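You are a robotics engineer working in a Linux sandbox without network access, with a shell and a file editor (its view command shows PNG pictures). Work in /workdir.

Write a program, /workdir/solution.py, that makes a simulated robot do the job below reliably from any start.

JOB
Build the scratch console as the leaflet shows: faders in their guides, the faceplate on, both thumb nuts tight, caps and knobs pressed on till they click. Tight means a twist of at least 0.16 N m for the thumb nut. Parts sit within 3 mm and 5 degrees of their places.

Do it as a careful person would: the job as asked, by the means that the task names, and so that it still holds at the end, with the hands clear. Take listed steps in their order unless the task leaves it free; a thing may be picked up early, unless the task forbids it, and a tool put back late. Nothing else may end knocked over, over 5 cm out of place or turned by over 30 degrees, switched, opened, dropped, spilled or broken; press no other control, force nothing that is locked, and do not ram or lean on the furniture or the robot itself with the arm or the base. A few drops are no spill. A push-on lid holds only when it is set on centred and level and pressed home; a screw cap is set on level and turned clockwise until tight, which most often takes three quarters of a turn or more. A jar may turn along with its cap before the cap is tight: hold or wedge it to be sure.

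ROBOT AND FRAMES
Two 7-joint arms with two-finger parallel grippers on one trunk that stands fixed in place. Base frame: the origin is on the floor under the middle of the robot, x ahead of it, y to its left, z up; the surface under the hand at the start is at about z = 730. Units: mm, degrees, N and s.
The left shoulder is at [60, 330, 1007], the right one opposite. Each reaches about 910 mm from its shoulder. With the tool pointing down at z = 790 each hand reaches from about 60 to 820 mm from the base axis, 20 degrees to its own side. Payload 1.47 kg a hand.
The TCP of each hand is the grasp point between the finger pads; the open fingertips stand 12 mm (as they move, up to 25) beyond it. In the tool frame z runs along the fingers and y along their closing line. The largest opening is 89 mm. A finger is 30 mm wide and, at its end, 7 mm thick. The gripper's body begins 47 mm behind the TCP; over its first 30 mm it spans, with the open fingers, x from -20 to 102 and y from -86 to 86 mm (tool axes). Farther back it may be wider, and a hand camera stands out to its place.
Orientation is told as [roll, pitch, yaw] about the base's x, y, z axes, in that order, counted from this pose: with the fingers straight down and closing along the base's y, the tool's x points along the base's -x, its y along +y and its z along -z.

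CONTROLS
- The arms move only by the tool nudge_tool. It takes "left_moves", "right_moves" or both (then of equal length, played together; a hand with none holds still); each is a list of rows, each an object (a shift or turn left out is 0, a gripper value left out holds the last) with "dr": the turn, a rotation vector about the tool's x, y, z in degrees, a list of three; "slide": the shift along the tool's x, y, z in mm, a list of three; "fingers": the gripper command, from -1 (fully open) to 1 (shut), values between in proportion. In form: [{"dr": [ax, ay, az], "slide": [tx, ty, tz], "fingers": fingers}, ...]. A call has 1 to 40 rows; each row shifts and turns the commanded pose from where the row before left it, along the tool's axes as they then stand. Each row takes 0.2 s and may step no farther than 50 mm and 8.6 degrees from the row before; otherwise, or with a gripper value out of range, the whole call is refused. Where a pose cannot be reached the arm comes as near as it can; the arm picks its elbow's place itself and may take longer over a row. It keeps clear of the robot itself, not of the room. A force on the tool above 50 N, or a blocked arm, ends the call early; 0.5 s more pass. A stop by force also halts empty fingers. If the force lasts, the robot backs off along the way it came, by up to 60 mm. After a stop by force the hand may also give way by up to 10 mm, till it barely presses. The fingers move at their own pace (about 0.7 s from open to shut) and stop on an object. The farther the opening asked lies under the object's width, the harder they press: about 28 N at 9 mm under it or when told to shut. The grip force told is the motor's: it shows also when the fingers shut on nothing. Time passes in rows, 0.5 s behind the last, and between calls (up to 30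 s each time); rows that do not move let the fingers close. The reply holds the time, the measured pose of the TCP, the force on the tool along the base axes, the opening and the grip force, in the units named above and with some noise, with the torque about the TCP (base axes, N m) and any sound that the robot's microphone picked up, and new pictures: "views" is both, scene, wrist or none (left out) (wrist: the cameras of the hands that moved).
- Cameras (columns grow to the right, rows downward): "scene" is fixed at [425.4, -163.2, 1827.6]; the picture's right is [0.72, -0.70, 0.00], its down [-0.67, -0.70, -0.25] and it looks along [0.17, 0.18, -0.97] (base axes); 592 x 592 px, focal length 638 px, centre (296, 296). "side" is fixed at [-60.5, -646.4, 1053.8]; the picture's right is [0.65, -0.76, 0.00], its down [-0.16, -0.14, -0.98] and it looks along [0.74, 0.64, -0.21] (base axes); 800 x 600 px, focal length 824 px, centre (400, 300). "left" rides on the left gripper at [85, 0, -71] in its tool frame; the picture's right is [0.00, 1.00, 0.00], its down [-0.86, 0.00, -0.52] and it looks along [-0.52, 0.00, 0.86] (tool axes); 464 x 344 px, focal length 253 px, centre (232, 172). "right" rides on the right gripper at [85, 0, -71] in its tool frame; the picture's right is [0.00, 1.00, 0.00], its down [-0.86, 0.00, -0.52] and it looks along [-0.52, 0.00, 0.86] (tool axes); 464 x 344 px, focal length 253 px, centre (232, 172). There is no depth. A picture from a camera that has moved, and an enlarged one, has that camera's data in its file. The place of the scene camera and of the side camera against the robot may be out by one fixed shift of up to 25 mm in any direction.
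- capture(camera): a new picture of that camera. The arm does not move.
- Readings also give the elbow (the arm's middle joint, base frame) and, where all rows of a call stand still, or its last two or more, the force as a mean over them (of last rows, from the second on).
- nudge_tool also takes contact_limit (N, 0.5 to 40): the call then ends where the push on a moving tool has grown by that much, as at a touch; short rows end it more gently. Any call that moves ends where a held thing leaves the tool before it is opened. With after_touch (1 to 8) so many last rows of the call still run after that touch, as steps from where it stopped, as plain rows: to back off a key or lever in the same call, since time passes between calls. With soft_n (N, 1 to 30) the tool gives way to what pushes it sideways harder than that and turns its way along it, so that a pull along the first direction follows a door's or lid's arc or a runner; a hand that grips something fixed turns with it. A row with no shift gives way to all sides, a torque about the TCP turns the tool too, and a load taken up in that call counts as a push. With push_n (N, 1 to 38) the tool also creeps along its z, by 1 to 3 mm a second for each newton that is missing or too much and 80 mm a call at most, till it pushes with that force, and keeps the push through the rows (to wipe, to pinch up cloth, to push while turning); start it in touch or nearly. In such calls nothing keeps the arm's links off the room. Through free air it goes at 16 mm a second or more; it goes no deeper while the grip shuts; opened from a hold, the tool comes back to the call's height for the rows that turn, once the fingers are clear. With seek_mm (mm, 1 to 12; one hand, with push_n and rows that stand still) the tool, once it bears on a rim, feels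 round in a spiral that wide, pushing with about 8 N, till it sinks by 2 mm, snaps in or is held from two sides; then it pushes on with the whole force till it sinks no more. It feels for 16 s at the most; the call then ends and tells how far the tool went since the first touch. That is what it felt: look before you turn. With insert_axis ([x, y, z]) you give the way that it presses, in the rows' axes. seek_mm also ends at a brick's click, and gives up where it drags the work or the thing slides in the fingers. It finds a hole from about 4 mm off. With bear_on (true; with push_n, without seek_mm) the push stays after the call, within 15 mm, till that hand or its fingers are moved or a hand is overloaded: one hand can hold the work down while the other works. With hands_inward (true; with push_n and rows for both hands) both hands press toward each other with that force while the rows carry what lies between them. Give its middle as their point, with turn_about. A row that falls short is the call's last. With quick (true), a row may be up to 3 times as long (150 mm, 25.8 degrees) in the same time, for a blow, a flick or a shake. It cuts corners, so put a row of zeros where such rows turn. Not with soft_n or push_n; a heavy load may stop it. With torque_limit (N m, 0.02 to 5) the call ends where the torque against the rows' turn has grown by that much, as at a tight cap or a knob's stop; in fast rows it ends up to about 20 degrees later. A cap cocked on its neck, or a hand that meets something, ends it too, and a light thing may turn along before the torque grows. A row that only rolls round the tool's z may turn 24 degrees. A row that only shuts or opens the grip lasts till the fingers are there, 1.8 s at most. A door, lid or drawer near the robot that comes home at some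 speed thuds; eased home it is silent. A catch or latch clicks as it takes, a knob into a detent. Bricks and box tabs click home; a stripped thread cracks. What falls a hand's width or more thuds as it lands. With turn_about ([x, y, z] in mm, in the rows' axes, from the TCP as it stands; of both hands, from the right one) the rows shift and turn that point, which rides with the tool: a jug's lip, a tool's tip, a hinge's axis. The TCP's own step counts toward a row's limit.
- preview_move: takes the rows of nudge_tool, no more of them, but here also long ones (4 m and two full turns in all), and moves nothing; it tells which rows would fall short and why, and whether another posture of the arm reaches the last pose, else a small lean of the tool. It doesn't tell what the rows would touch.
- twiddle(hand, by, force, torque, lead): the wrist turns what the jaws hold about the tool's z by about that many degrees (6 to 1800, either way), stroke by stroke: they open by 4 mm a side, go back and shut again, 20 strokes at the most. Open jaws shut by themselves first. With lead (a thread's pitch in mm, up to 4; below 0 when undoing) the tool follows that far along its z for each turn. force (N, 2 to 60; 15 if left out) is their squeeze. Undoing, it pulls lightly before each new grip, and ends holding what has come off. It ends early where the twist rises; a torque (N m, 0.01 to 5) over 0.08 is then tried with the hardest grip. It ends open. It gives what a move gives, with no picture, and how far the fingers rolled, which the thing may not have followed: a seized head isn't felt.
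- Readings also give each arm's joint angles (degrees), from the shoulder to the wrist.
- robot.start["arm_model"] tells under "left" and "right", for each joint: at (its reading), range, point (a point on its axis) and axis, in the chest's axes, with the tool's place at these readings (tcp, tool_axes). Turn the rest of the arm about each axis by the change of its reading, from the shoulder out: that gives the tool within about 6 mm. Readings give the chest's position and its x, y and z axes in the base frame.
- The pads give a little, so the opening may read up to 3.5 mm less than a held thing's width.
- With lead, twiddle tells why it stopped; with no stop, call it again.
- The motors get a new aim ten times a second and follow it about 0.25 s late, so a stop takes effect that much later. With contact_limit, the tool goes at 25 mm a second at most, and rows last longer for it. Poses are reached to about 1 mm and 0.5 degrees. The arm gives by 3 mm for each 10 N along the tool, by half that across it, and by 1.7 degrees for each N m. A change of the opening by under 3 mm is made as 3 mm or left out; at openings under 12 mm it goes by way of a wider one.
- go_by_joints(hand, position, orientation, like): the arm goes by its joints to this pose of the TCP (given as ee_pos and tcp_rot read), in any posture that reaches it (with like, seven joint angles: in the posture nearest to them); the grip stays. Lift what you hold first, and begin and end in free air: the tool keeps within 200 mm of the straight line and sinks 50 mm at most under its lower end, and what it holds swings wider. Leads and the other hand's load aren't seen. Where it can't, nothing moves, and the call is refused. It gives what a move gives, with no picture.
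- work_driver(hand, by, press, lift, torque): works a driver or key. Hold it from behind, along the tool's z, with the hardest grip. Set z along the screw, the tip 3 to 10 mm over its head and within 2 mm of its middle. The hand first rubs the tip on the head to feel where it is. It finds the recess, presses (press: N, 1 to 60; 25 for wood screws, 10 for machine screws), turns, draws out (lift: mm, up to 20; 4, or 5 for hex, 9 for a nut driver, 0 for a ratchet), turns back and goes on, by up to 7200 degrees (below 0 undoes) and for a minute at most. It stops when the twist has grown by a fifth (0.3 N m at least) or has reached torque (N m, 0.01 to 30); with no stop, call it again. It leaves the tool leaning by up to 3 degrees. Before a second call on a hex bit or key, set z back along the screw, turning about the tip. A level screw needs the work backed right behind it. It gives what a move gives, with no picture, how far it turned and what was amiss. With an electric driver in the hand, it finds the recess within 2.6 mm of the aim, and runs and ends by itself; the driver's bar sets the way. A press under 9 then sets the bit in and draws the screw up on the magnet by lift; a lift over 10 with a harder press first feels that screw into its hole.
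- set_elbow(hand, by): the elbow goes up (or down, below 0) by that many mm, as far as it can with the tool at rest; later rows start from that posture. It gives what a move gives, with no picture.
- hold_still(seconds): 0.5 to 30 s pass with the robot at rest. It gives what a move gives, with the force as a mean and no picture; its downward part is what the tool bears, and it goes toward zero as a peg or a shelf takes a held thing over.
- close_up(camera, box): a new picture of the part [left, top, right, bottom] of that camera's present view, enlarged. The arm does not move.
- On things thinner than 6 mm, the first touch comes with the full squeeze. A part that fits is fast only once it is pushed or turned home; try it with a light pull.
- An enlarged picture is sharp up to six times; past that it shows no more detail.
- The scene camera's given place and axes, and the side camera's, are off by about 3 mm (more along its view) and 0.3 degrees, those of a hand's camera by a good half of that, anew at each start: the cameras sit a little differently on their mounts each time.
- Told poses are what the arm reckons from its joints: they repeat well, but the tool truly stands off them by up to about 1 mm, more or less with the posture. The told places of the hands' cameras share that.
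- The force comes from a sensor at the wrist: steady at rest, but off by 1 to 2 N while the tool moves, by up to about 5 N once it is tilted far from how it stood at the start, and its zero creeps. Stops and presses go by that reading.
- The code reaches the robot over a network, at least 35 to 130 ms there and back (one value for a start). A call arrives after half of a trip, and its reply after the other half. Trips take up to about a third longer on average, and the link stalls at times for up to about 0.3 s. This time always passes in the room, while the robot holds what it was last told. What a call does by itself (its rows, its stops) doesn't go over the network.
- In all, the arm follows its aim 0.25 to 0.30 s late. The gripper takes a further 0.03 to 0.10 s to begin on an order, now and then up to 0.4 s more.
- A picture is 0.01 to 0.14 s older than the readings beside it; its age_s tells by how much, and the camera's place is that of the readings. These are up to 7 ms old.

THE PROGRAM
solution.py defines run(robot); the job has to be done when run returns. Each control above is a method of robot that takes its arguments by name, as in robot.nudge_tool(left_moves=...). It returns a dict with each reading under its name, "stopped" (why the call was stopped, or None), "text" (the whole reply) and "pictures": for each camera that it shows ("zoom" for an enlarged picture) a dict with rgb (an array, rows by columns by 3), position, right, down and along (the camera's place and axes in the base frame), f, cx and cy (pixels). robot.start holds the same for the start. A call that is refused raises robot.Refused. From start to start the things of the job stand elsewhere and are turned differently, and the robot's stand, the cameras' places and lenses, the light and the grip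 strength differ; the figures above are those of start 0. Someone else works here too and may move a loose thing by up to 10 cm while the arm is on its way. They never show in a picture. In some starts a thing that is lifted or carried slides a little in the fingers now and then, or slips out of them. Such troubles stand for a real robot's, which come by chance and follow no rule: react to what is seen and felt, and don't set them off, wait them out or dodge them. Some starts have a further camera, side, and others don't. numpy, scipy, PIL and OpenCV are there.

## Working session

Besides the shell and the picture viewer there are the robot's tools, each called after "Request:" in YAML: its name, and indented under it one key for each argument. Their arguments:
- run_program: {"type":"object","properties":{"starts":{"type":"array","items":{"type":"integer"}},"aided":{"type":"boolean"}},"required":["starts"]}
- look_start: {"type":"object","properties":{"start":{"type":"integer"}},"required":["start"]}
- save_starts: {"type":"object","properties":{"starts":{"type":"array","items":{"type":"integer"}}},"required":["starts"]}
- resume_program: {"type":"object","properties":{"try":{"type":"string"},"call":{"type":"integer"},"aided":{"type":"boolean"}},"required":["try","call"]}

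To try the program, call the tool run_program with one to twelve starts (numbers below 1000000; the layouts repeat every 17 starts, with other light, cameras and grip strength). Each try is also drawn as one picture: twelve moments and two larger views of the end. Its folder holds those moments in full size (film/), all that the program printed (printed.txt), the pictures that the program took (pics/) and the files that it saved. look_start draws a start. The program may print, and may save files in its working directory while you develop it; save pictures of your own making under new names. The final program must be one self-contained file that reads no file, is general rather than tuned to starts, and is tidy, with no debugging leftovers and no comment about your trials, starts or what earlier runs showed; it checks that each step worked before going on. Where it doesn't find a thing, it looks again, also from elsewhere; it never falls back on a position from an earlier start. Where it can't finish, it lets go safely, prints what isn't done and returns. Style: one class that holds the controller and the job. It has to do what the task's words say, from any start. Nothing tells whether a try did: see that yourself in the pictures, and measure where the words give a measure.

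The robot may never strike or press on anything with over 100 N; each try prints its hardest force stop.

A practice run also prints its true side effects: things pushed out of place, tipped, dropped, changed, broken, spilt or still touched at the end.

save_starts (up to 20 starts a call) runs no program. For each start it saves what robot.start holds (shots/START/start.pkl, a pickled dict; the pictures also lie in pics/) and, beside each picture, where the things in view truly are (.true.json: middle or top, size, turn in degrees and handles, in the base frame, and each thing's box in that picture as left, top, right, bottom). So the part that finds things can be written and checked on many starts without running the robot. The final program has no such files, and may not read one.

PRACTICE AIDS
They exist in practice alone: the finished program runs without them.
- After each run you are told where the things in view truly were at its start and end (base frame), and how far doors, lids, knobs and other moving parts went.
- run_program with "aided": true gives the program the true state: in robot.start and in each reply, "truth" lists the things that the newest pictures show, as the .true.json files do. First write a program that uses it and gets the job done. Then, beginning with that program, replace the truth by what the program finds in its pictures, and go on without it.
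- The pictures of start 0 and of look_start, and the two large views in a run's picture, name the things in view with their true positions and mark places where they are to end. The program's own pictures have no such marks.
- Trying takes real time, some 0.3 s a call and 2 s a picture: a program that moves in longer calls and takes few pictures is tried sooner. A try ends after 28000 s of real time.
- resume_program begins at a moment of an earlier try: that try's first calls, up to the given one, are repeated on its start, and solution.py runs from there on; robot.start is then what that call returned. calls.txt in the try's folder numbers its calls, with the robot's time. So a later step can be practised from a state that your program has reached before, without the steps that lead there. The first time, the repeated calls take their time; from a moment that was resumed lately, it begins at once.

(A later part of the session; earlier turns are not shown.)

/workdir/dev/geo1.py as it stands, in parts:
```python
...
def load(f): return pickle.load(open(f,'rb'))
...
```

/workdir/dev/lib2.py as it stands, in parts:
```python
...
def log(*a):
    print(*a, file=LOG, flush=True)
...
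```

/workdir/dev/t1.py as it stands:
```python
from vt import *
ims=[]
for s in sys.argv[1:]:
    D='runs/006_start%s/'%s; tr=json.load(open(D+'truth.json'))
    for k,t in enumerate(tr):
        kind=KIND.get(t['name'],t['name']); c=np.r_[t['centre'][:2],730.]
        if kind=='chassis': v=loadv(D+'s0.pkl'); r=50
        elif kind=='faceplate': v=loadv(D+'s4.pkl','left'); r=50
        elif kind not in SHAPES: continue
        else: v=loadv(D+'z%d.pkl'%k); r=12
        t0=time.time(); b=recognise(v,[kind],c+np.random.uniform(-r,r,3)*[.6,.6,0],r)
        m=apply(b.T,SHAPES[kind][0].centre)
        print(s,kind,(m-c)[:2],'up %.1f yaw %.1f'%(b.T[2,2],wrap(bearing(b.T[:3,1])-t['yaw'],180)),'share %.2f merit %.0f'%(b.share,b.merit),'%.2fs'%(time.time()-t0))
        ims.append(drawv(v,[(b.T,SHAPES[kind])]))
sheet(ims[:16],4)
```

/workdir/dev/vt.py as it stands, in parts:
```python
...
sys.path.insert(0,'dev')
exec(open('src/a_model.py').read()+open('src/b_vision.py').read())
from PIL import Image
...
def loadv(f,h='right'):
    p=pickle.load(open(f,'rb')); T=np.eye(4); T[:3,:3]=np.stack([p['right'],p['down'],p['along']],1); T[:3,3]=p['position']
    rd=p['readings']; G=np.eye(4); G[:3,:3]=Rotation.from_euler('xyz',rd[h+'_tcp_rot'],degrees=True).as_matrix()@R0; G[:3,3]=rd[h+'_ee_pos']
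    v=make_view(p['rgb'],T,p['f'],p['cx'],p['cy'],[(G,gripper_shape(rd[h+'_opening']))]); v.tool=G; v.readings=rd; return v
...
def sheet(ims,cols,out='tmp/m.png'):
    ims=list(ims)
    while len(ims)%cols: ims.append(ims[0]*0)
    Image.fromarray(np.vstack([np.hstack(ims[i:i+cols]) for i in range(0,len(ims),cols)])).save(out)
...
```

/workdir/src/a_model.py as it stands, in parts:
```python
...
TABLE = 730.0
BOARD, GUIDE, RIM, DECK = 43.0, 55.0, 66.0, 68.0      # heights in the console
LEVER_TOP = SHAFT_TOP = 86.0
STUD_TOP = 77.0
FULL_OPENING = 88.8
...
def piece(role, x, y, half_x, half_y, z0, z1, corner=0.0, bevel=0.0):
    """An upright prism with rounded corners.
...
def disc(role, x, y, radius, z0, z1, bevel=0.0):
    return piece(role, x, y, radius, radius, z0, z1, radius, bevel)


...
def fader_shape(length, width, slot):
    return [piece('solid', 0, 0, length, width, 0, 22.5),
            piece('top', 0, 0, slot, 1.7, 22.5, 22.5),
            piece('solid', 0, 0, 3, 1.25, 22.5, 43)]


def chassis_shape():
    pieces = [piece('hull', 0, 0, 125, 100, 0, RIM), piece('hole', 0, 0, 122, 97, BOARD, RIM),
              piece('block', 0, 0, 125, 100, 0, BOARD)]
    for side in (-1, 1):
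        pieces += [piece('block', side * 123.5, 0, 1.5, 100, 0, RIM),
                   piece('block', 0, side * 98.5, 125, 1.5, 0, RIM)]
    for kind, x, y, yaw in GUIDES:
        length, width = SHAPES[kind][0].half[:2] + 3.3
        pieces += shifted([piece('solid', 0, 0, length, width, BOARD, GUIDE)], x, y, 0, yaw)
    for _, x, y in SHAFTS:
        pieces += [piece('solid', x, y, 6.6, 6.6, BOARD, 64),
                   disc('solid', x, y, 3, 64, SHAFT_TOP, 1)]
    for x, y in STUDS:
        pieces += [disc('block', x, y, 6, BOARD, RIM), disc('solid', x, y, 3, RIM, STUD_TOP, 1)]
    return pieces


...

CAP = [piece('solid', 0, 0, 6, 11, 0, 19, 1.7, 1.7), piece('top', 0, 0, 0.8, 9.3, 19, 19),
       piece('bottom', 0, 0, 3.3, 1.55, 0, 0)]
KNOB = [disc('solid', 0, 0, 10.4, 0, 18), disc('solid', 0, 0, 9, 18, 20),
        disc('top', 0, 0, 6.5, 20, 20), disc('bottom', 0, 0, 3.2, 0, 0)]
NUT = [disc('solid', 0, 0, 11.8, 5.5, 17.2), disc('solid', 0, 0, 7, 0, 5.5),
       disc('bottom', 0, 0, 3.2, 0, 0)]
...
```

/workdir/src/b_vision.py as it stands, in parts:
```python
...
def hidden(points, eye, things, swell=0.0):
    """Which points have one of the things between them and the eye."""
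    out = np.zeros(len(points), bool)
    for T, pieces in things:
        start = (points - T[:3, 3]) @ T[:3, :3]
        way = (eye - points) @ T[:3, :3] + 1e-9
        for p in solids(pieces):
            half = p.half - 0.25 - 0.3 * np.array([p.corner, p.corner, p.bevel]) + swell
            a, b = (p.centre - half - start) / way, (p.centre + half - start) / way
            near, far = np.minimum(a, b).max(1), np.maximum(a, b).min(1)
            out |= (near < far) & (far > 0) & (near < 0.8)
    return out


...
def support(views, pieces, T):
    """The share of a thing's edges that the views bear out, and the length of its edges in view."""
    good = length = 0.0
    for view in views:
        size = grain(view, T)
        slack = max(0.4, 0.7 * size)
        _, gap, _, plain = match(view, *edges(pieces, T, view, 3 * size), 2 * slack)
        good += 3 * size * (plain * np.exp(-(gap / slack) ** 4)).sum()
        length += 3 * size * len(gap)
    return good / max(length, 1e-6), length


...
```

View /workdir/tmp/m.png

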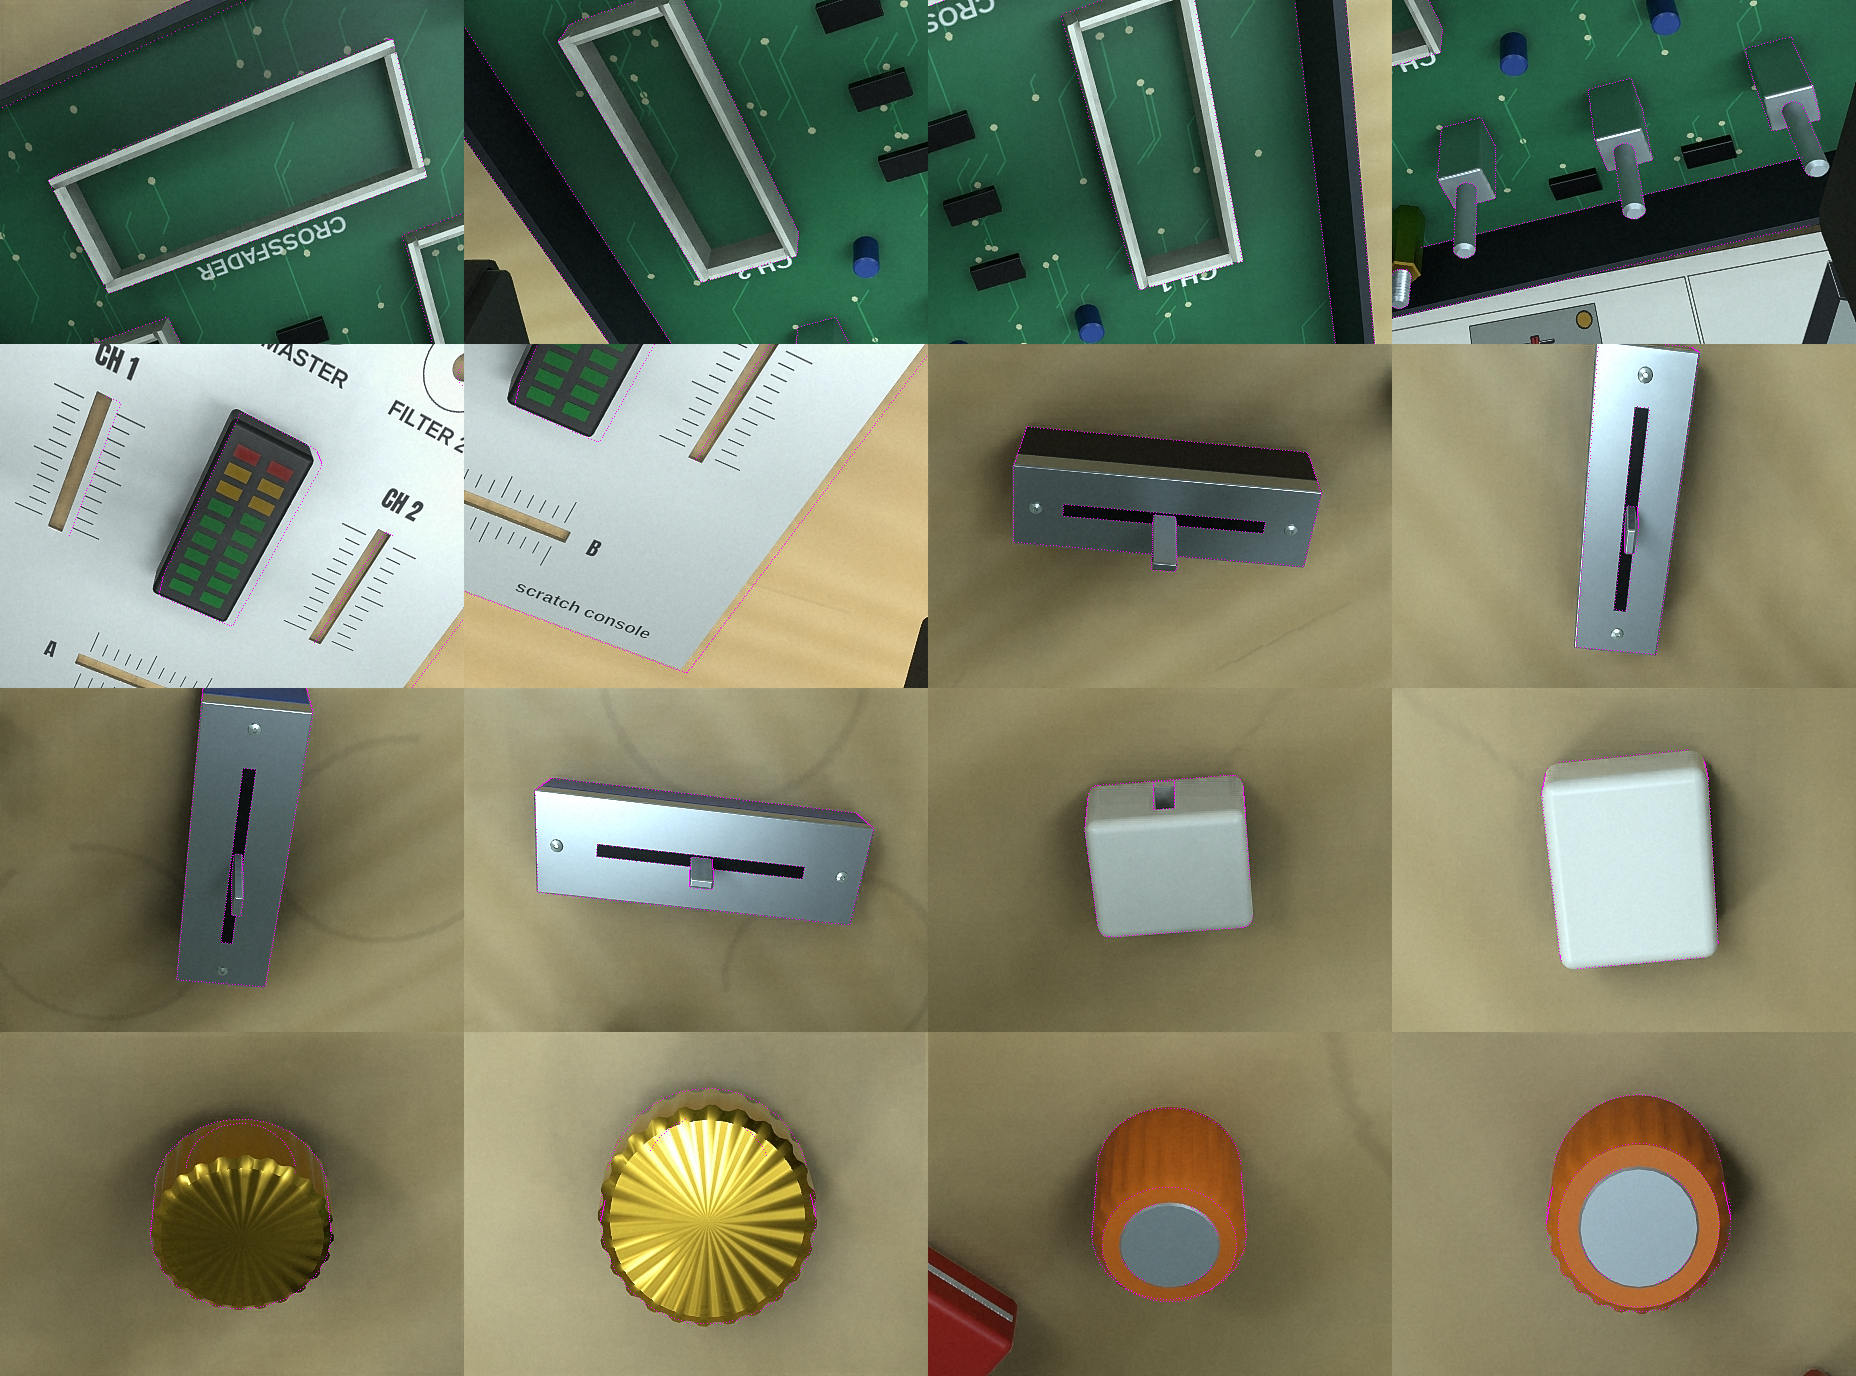

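```bash
cd /workdir && python3 - <<'E'
s=open('src/a_model.py').read()
s=s.replace("BOARD, GUIDE, RIM, DECK = 43.0, 55.0, 66.0, 68.0 ","BOARD, GUIDE, RIM, DECK = 43.2, 54.3, 66.0, 68.0 ").replace("STUD_TOP = 77.0","STUD_TOP = 76.6")
s=s.replace("""    return [piece('solid', 0, 0, length, width, 0, 22.5),
            piece('top', 0, 0, slot, 1.7, 22.5, 22.5),
            piece('solid', 0, 0, 3, 1.25, 22.5, 43)]""","""    return [piece('solid', 0, 0, length - 0.3, width - 0.3, 0, 22),
            piece('top', 0, 0, slot, 1.7, 22, 22), piece('solid', 0, 0, 3, 1.25, 22, 42.8)]""")
s=s.replace("SHAPES[kind][0].half[:2] + 3.3","SHAPES[kind][0].half[:2] + 3.6").replace("6.6, 6.6, BOARD","6.7, 6.7, BOARD")
s=s.replace("""KNOB = [disc('solid', 0, 0, 10.4, 0, 18), disc('solid', 0, 0, 9, 18, 20),
        disc('top', 0, 0, 6.5, 20, 20),""","""KNOB = [disc('solid', 0, 0, 10.4, 0, 17.4), disc('solid', 0, 0, 9, 19.4, 20),
        disc('top', 0, 0, 6.6, 20, 20),""")
s=s.replace("disc('solid', 0, 0, 11.8, 5.5, 17.2), disc('solid', 0, 0, 7, 0, 5.5)","disc('solid', 0, 0, 12.1, 6.5, 17), disc('solid', 0, 0, 8, 0, 6.5)")
s=s.replace("piece('solid', 0, 0, 6, 11, 0, 19, 1.7, 1.7), piece('top', 0, 0, 0.8, 9.3, 19, 19)","piece('solid', 0, 0, 6.1, 11, 0, 19, 1.5, 1.5), piece('top', 0, 0, 0.8, 9.5, 19, 19)").replace("3.3, 1.55, 0, 0","3.4, 1.55, 0, 0")
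open('src/a_model.py','w').write(s)
s=open('src/b_vision.py').read()
s=s.replace("""            half = p.half - 0.25 - 0.3 * np.array([p.corner, p.corner, p.bevel]) + swell
            a, b = (p.centre - half - start) / way, (p.centre + half - start) / way
            near, far = np.minimum(a, b).max(1), np.maximum(a, b).min(1)
            out |= (near < far) & (far > 0) & (near < 0.8)
""","""            half = p.half - 0.25 - 0.45 * p.bevel + swell
            a, b = (p.centre - half - start) / way, (p.centre + half - start) / way
            near, far = np.maximum(np.minimum(a, b).max(1), 0), np.maximum(a, b).min(1)
            hit = (near < far) & (near < 0.8)
            if p.corner == p.half[0]:
                off, flat = (start - p.centre)[:, :2], way[:, :2]
                closest = np.clip(-(off * flat).sum(1) / (flat ** 2).sum(1), near, far)
                hit &= np.hypot(*(off + closest[:, None] * flat).T) < half[0]
            out |= hit
""")
s=s.replace("slack = max(0.4, 0.7 * size)","slack = max(0.55, 0.8 * size)")
open('src/b_vision.py','w').write(s)
E
python3 dev/t1.py 1 5 2>&1 | cut -c1-100
cat > dev/t4.py <<'E'
from vt import *
import collections
acc=collections.defaultdict(list); ims=[]
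for s in (1,2,3,5,6,7,10,11,14,15):
    D='runs/006_start%d/'%s; tr=json.load(open(D+'truth.json'))
    for k in range(5):
        v=loadv(D+'s%d.pkl'%k,'left' if k==4 else 'right'); L=np.log(cv2.GaussianBlur(v.rgb,(0,0),.8)+8)
        a,b,l=L[...,0]-L[...,1],L[...,1]-L[...,2],L[...,1]
        m=(a>0.03)&(b>0.15)&(l>np.log(50)); w=[np.median(x[m]) for x in (a,b,l)]
        if k in(0,4): print(s,k,np.round(w,2),'sd',np.round([np.percentile(x[m],[2,98]) for x in (a,b,l)],2).ravel(),m.mean().round(2))
        if k==0 and s in (1,2,5,14): ims+=[v.rgb.astype(np.uint8)]+[np.dstack([np.clip(128+g*(x-x0),0,255).astype(np.uint8)]*3) for x,x0,g in zip((a,b,l),w,(600,300,100))]
sheet(ims,4)
E
python3 dev/t4.py
```

```text
1 channel fader [ 2.84 -0.53] up 1.0 yaw 0.5 share 0.83 merit 112 0.22s
1 channel fader [ 2.51 -0.89] up 1.0 yaw 0.1 share 0.92 merit 142 0.22s
1 crossfader [ 2.04 -0.94] up 1.0 yaw -0.3 share 0.84 merit 129 0.22s
1 faceplate [-1.92 -1.96] up 1.0 yaw 0.3 share 0.90 merit 464 0.25s
1 channel cap [ 2.16 -1.13] up 0.0 yaw 0.2 share 0.99 merit 39 0.49s
1 channel cap [ 2.39 -0.61] up 0.0 yaw 0.4 share 1.00 merit 39 0.51s
1 crossfader cap [ 2.5 -0.4] up 0.0 yaw 0.0 share 0.99 merit 38 0.52s
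1 thumb nut [ 1.16 -2.14] up 0.0 yaw -74.8 share 0.65 merit 18 0.35s
1 thumb nut [ 2.12 -1.35] up 1.0 yaw -28.0 share 0.98 merit 37 0.35s
1 filter knob [ 2.63 -1.29] up 1.0 yaw -61.0 share 0.94 merit 73 0.37s
1 master knob [ 3.04 -0.66] up 1.0 yaw -35.0 share 0.94 merit 73 0.38s
1 filter knob [ 2.79 -0.21] up 1.0 yaw 49.0 share 0.94 merit 73 0.42s
1 chassis [3.35 0.22] up 1.0 yaw 0.3 share 0.73 merit 432 0.50s
5 channel fader [0.37 0.47] up 1.0 yaw -0.1 share 0.93 merit 145 0.24s
5 channel fader [0.41 1.03] up 1.0 yaw 0.2 share 0.95 merit 154 0.25s
5 crossfader [0.32 1.12] up 1.0 yaw 0.2 share 0.97 merit 178 0.23s
5 faceplate [0.68 1.48] up 1.0 yaw -0.4 share 0.91 merit 596 0.26s
5 channel cap [-0.38  1.45] up 0.0 yaw -0.2 share 0.94 merit 34 0.46s
5 channel cap [-0.08  1.89] up 0.0 yaw 0.1 share 1.00 merit 39 0.52s
5 crossfader cap [-0.08  0.97] up 0.0 yaw 0.1 share 0.95 merit 36 0.53s
5 thumb nut [-0.26  0.61] up 1.0 yaw 26.0 share 0.95 merit 34 0.37s
5 thumb nut [ 1.5  -0.69] up 0.0 yaw -55.6 share 0.64 merit 18 0.38s
5 filter knob [ 0.56 -0.  ] up 1.0 yaw -24.0 share 0.93 merit 71 0.41s
5 master knob [0.2  0.56] up 1.0 yaw 41.0 share 0.95 merit 75 0.41s
5 filter knob [1.08 1.19] up 1.0 yaw 49.0 share 0.93 merit 70 0.43s
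5 chassis [-0.17  1.12] up 1.0 yaw 0.2 share 0.65 merit 470 0.54s
1 0 [0.1  0.33 5.1 ] sd [0.07 0.13 0.23 0.39 4.47 5.22] 0.65
1 4 [0.12 0.36 4.99] sd [0.1  0.14 0.29 0.41 4.54 5.11] 0.65
2 0 [0.1  0.36 5.1 ] sd [0.06 0.12 0.26 0.42 4.64 5.29] 0.49
2 4 [0.11 0.39 5.33] sd [0.07 0.13 0.29 0.43 4.25 5.47] 0.61
3 0 [0.13 0.44 5.16] sd [0.06 0.16 0.28 0.51 4.43 5.4 ] 0.58
3 4 [0.15 0.44 5.25] sd [0.09 0.17 0.29 0.49 4.37 5.39] 0.6
5 0 [0.16 0.37 5.1 ] sd [0.12 0.19 0.25 0.44 4.38 5.27] 0.6
5 4 [0.13 0.36 5.18] sd [0.08 0.14 0.26 0.41 4.4  5.29] 0.58
6 0 [0.12 0.37 5.23] sd [0.05 0.15 0.23 0.44 4.44 5.41] 0.59
6 4 [0.13 0.37 5.12] sd [0.09 0.15 0.27 0.42 4.49 5.25] 0.58
7 0 [0.05 0.32 5.1 ] sd [0.03 0.07 0.26 0.39 4.54 5.35] 0.64
7 4 [0.13 0.3  4.99] sd [0.1  0.14 0.22 0.34 4.53 5.15] 0.63
10 0 [0.14 0.42 4.96] sd [0.08 0.16 0.27 0.49 4.38 5.19] 0.56
10 4 [0.12 0.39 5.14] sd [0.09 0.13 0.32 0.44 4.62 5.24] 0.58
11 0 [0.09 0.35 5.08] sd [0.06 0.12 0.27 0.42 4.54 5.33] 0.67
11 4 [0.09 0.33 5.03] sd [0.07 0.1  0.28 0.38 4.6  5.23] 0.59
14 0 [0.12 0.38 4.98] sd [0.04 0.15 0.25 0.46 4.27 5.2 ] 0.66
14 4 [0.11 0.38 5.08] sd [0.08 0.13 0.31 0.43 4.58 5.21] 0.62
15 0 [0.11 0.35 5.02] sd [0.08 0.13 0.26 0.42 4.43 5.26] 0.59
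15 4 [0.12 0.36 4.96] sd [0.09 0.14 0.29 0.41 4.53 5.15] 0.59
```

View /workdir/tmp/m.png

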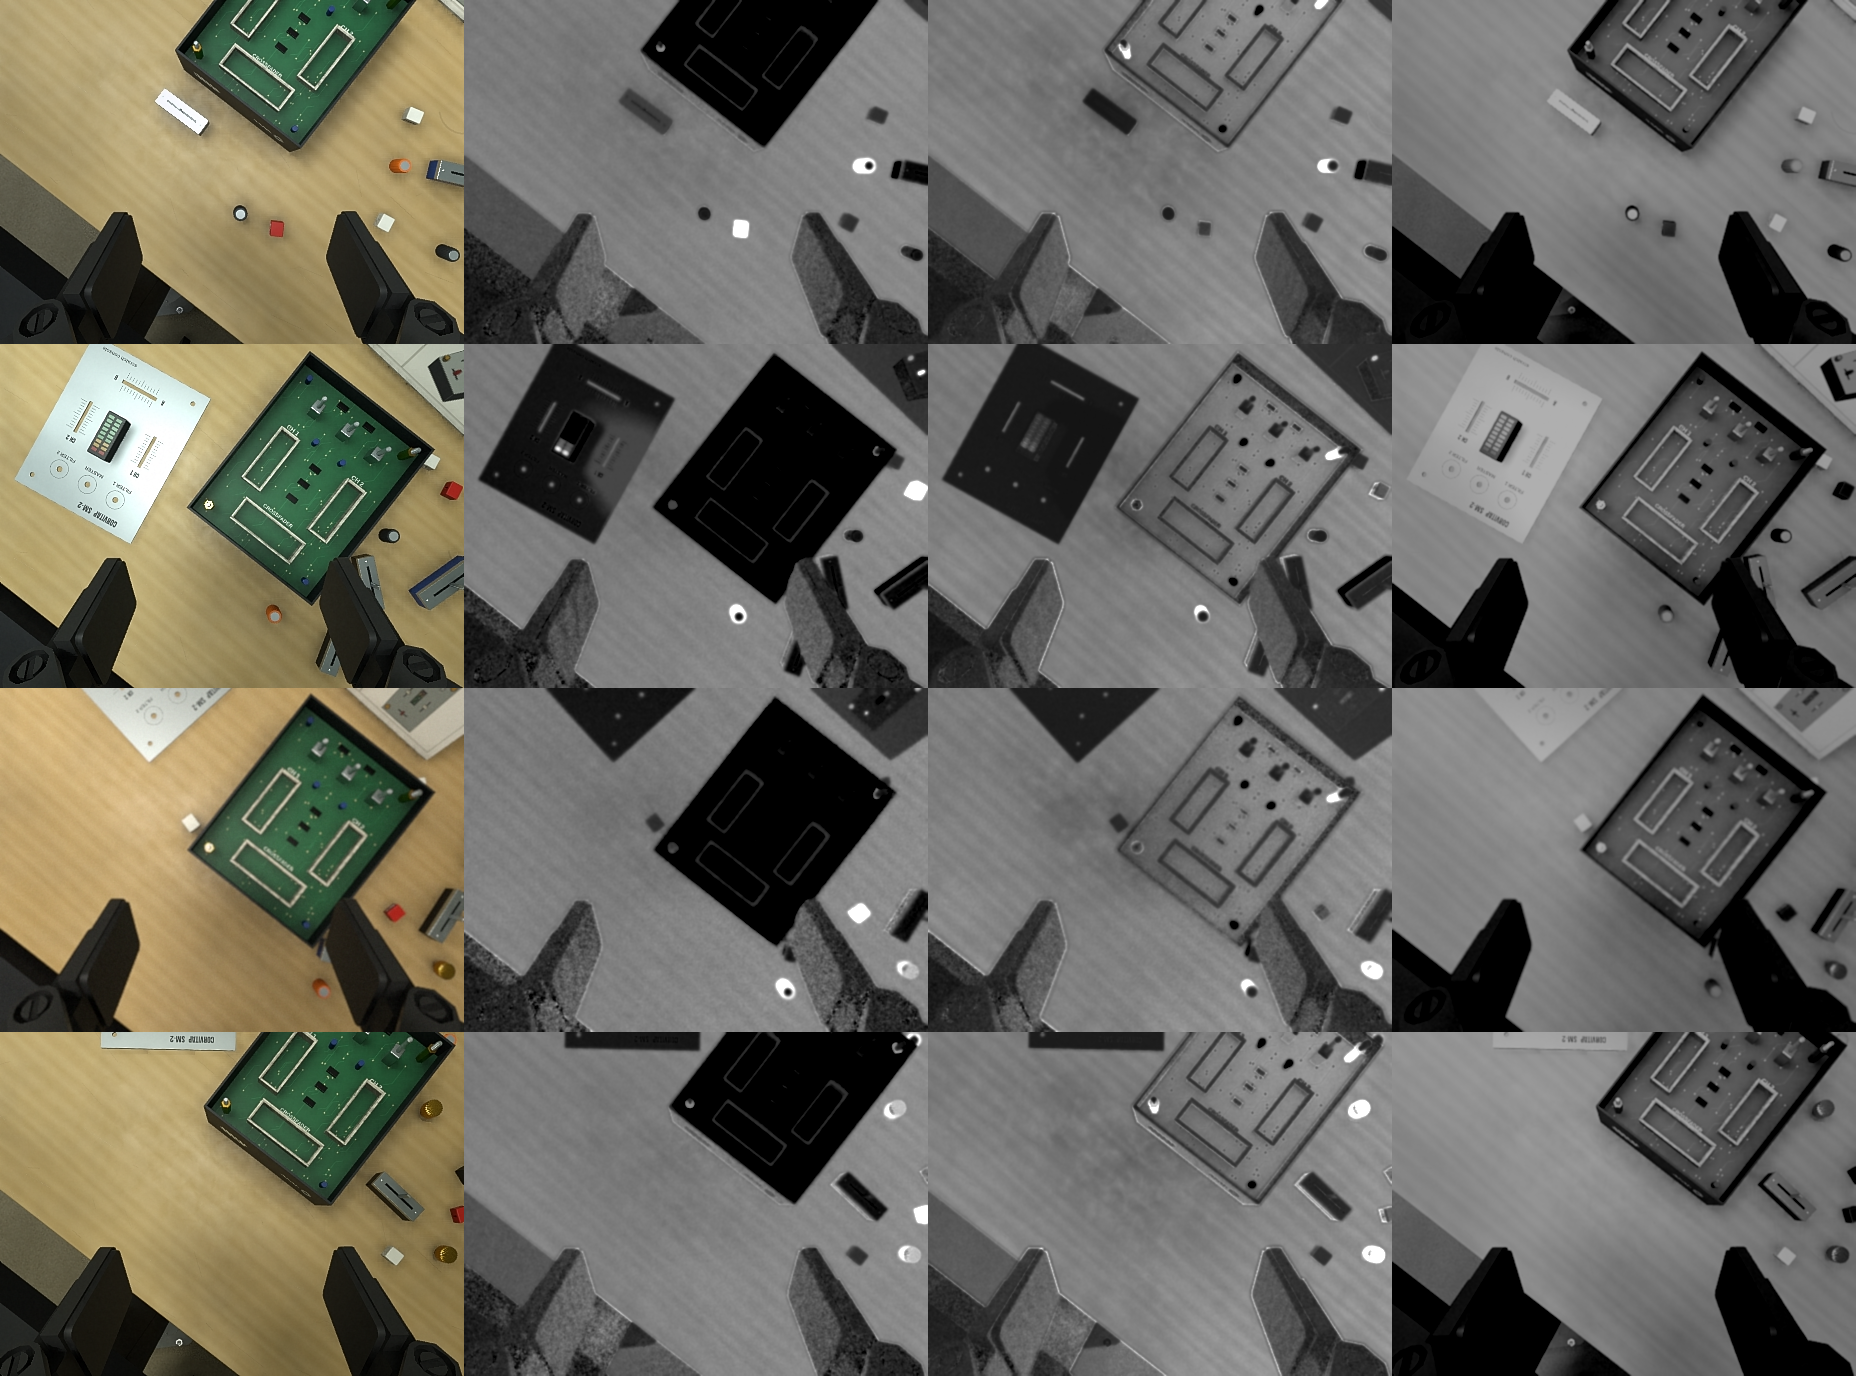

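```bash
cd /workdir && python3 - <<'E'
import pickle
d=pickle.load(open('shots/1/start.pkl','rb')); print(list(d)); print(d['arm_model']['right']); print({k:v for k,v in d['pictures']['right'].items() if k!='rgb'})
print([j['range'] for j in d['arm_model']['left']['joints']] if 'joints' in d['arm_model']['left'] else '')
E
```

```text
['stopped', 'text', 'clock', 'left_ee_pos', 'left_tcp_rot', 'left_ft_force', 'left_torque', 'left_opening', 'left_finger_force', 'left_joint angles', 'left_elbow', 'right_ee_pos', 'right_tcp_rot', 'right_ft_force', 'right_torque', 'right_opening', 'right_finger_force', 'right_joint angles', 'right_elbow', 'chest position', 'chest axes', 'pictures', 'arm_model']
{'at': [-30.48, 21.72, 50.01, 93.96, -17.29, 72.41, -157.19], 'range': [[-175.0, 175.0], [-116.0, 118.0], [-175.0, 175.0], [-3.0, 181.0], [-175.0, 175.0], [-95.0, 178.0], [-175.0, 175.0]], 'point': [[60.0, -330.0, 0.0], [60.0, -330.0, 0.0], [153.4, -385.0, 272.2], [200.9, -366.2, 259.7], [531.4, -252.2, 227.0], [531.4, -252.2, 227.0], [601.5, -222.7, 130.1]], 'axis': [[0.0, 0.0, 1.0], [0.5072, 0.8618, 0.0], [0.3189, -0.1877, 0.929], [-0.2875, 0.9149, 0.2835], [0.8789, 0.3696, -0.3015], [-0.3876, 0.9218, 0.0001], [0.0007, 0.0005, -1.0]], 'slides': [False, False, False, False, False, False, False], 'tcp': [601.6, -222.7, -19.7], 'tool_axes': [[-1.0, 0.0001, -0.0007], [0.0001, 1.0, 0.0005], [0.0007, 0.0005, -1.0]]}
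{'position': array([ 517.6, -222.7, 1057.9]), 'right': array([1.1e-03, 1.0e+00, 1.0e-04]), 'down': array([ 0.8547, -0.001 ,  0.519 ]), 'along': array([ 5.190e-01, -5.000e-04, -8.547e-01]), 'f': 253.2, 'cx': 232.0, 'cy': 172.0, 'age_s': 0.03}
```

```bash
cd /workdir && ls dev src runs
```

```text
dev:
base.py
e1.py
e10.py
e11.py
e2.py
e3.py
e4.py
e5.py
e6.py
e7.py
e8.py
e9.py
g4.py
g5.py
g6.py
g7.py
geo1.py
geo2.py
geo3.py
lib2.py
mont.py
t1.py
t2.py
t3.py
t4.py
vt.py

runs:
002_start0
003_start0
004_start14
005_start9
006_start1
006_start10
006_start11
006_start14
006_start15
006_start2
006_start3
006_start5
006_start6
006_start7
007_start9
008_start9
009_start9
010_start9
011_start9
012_start7

src:
a_model.py
b_vision.py
```

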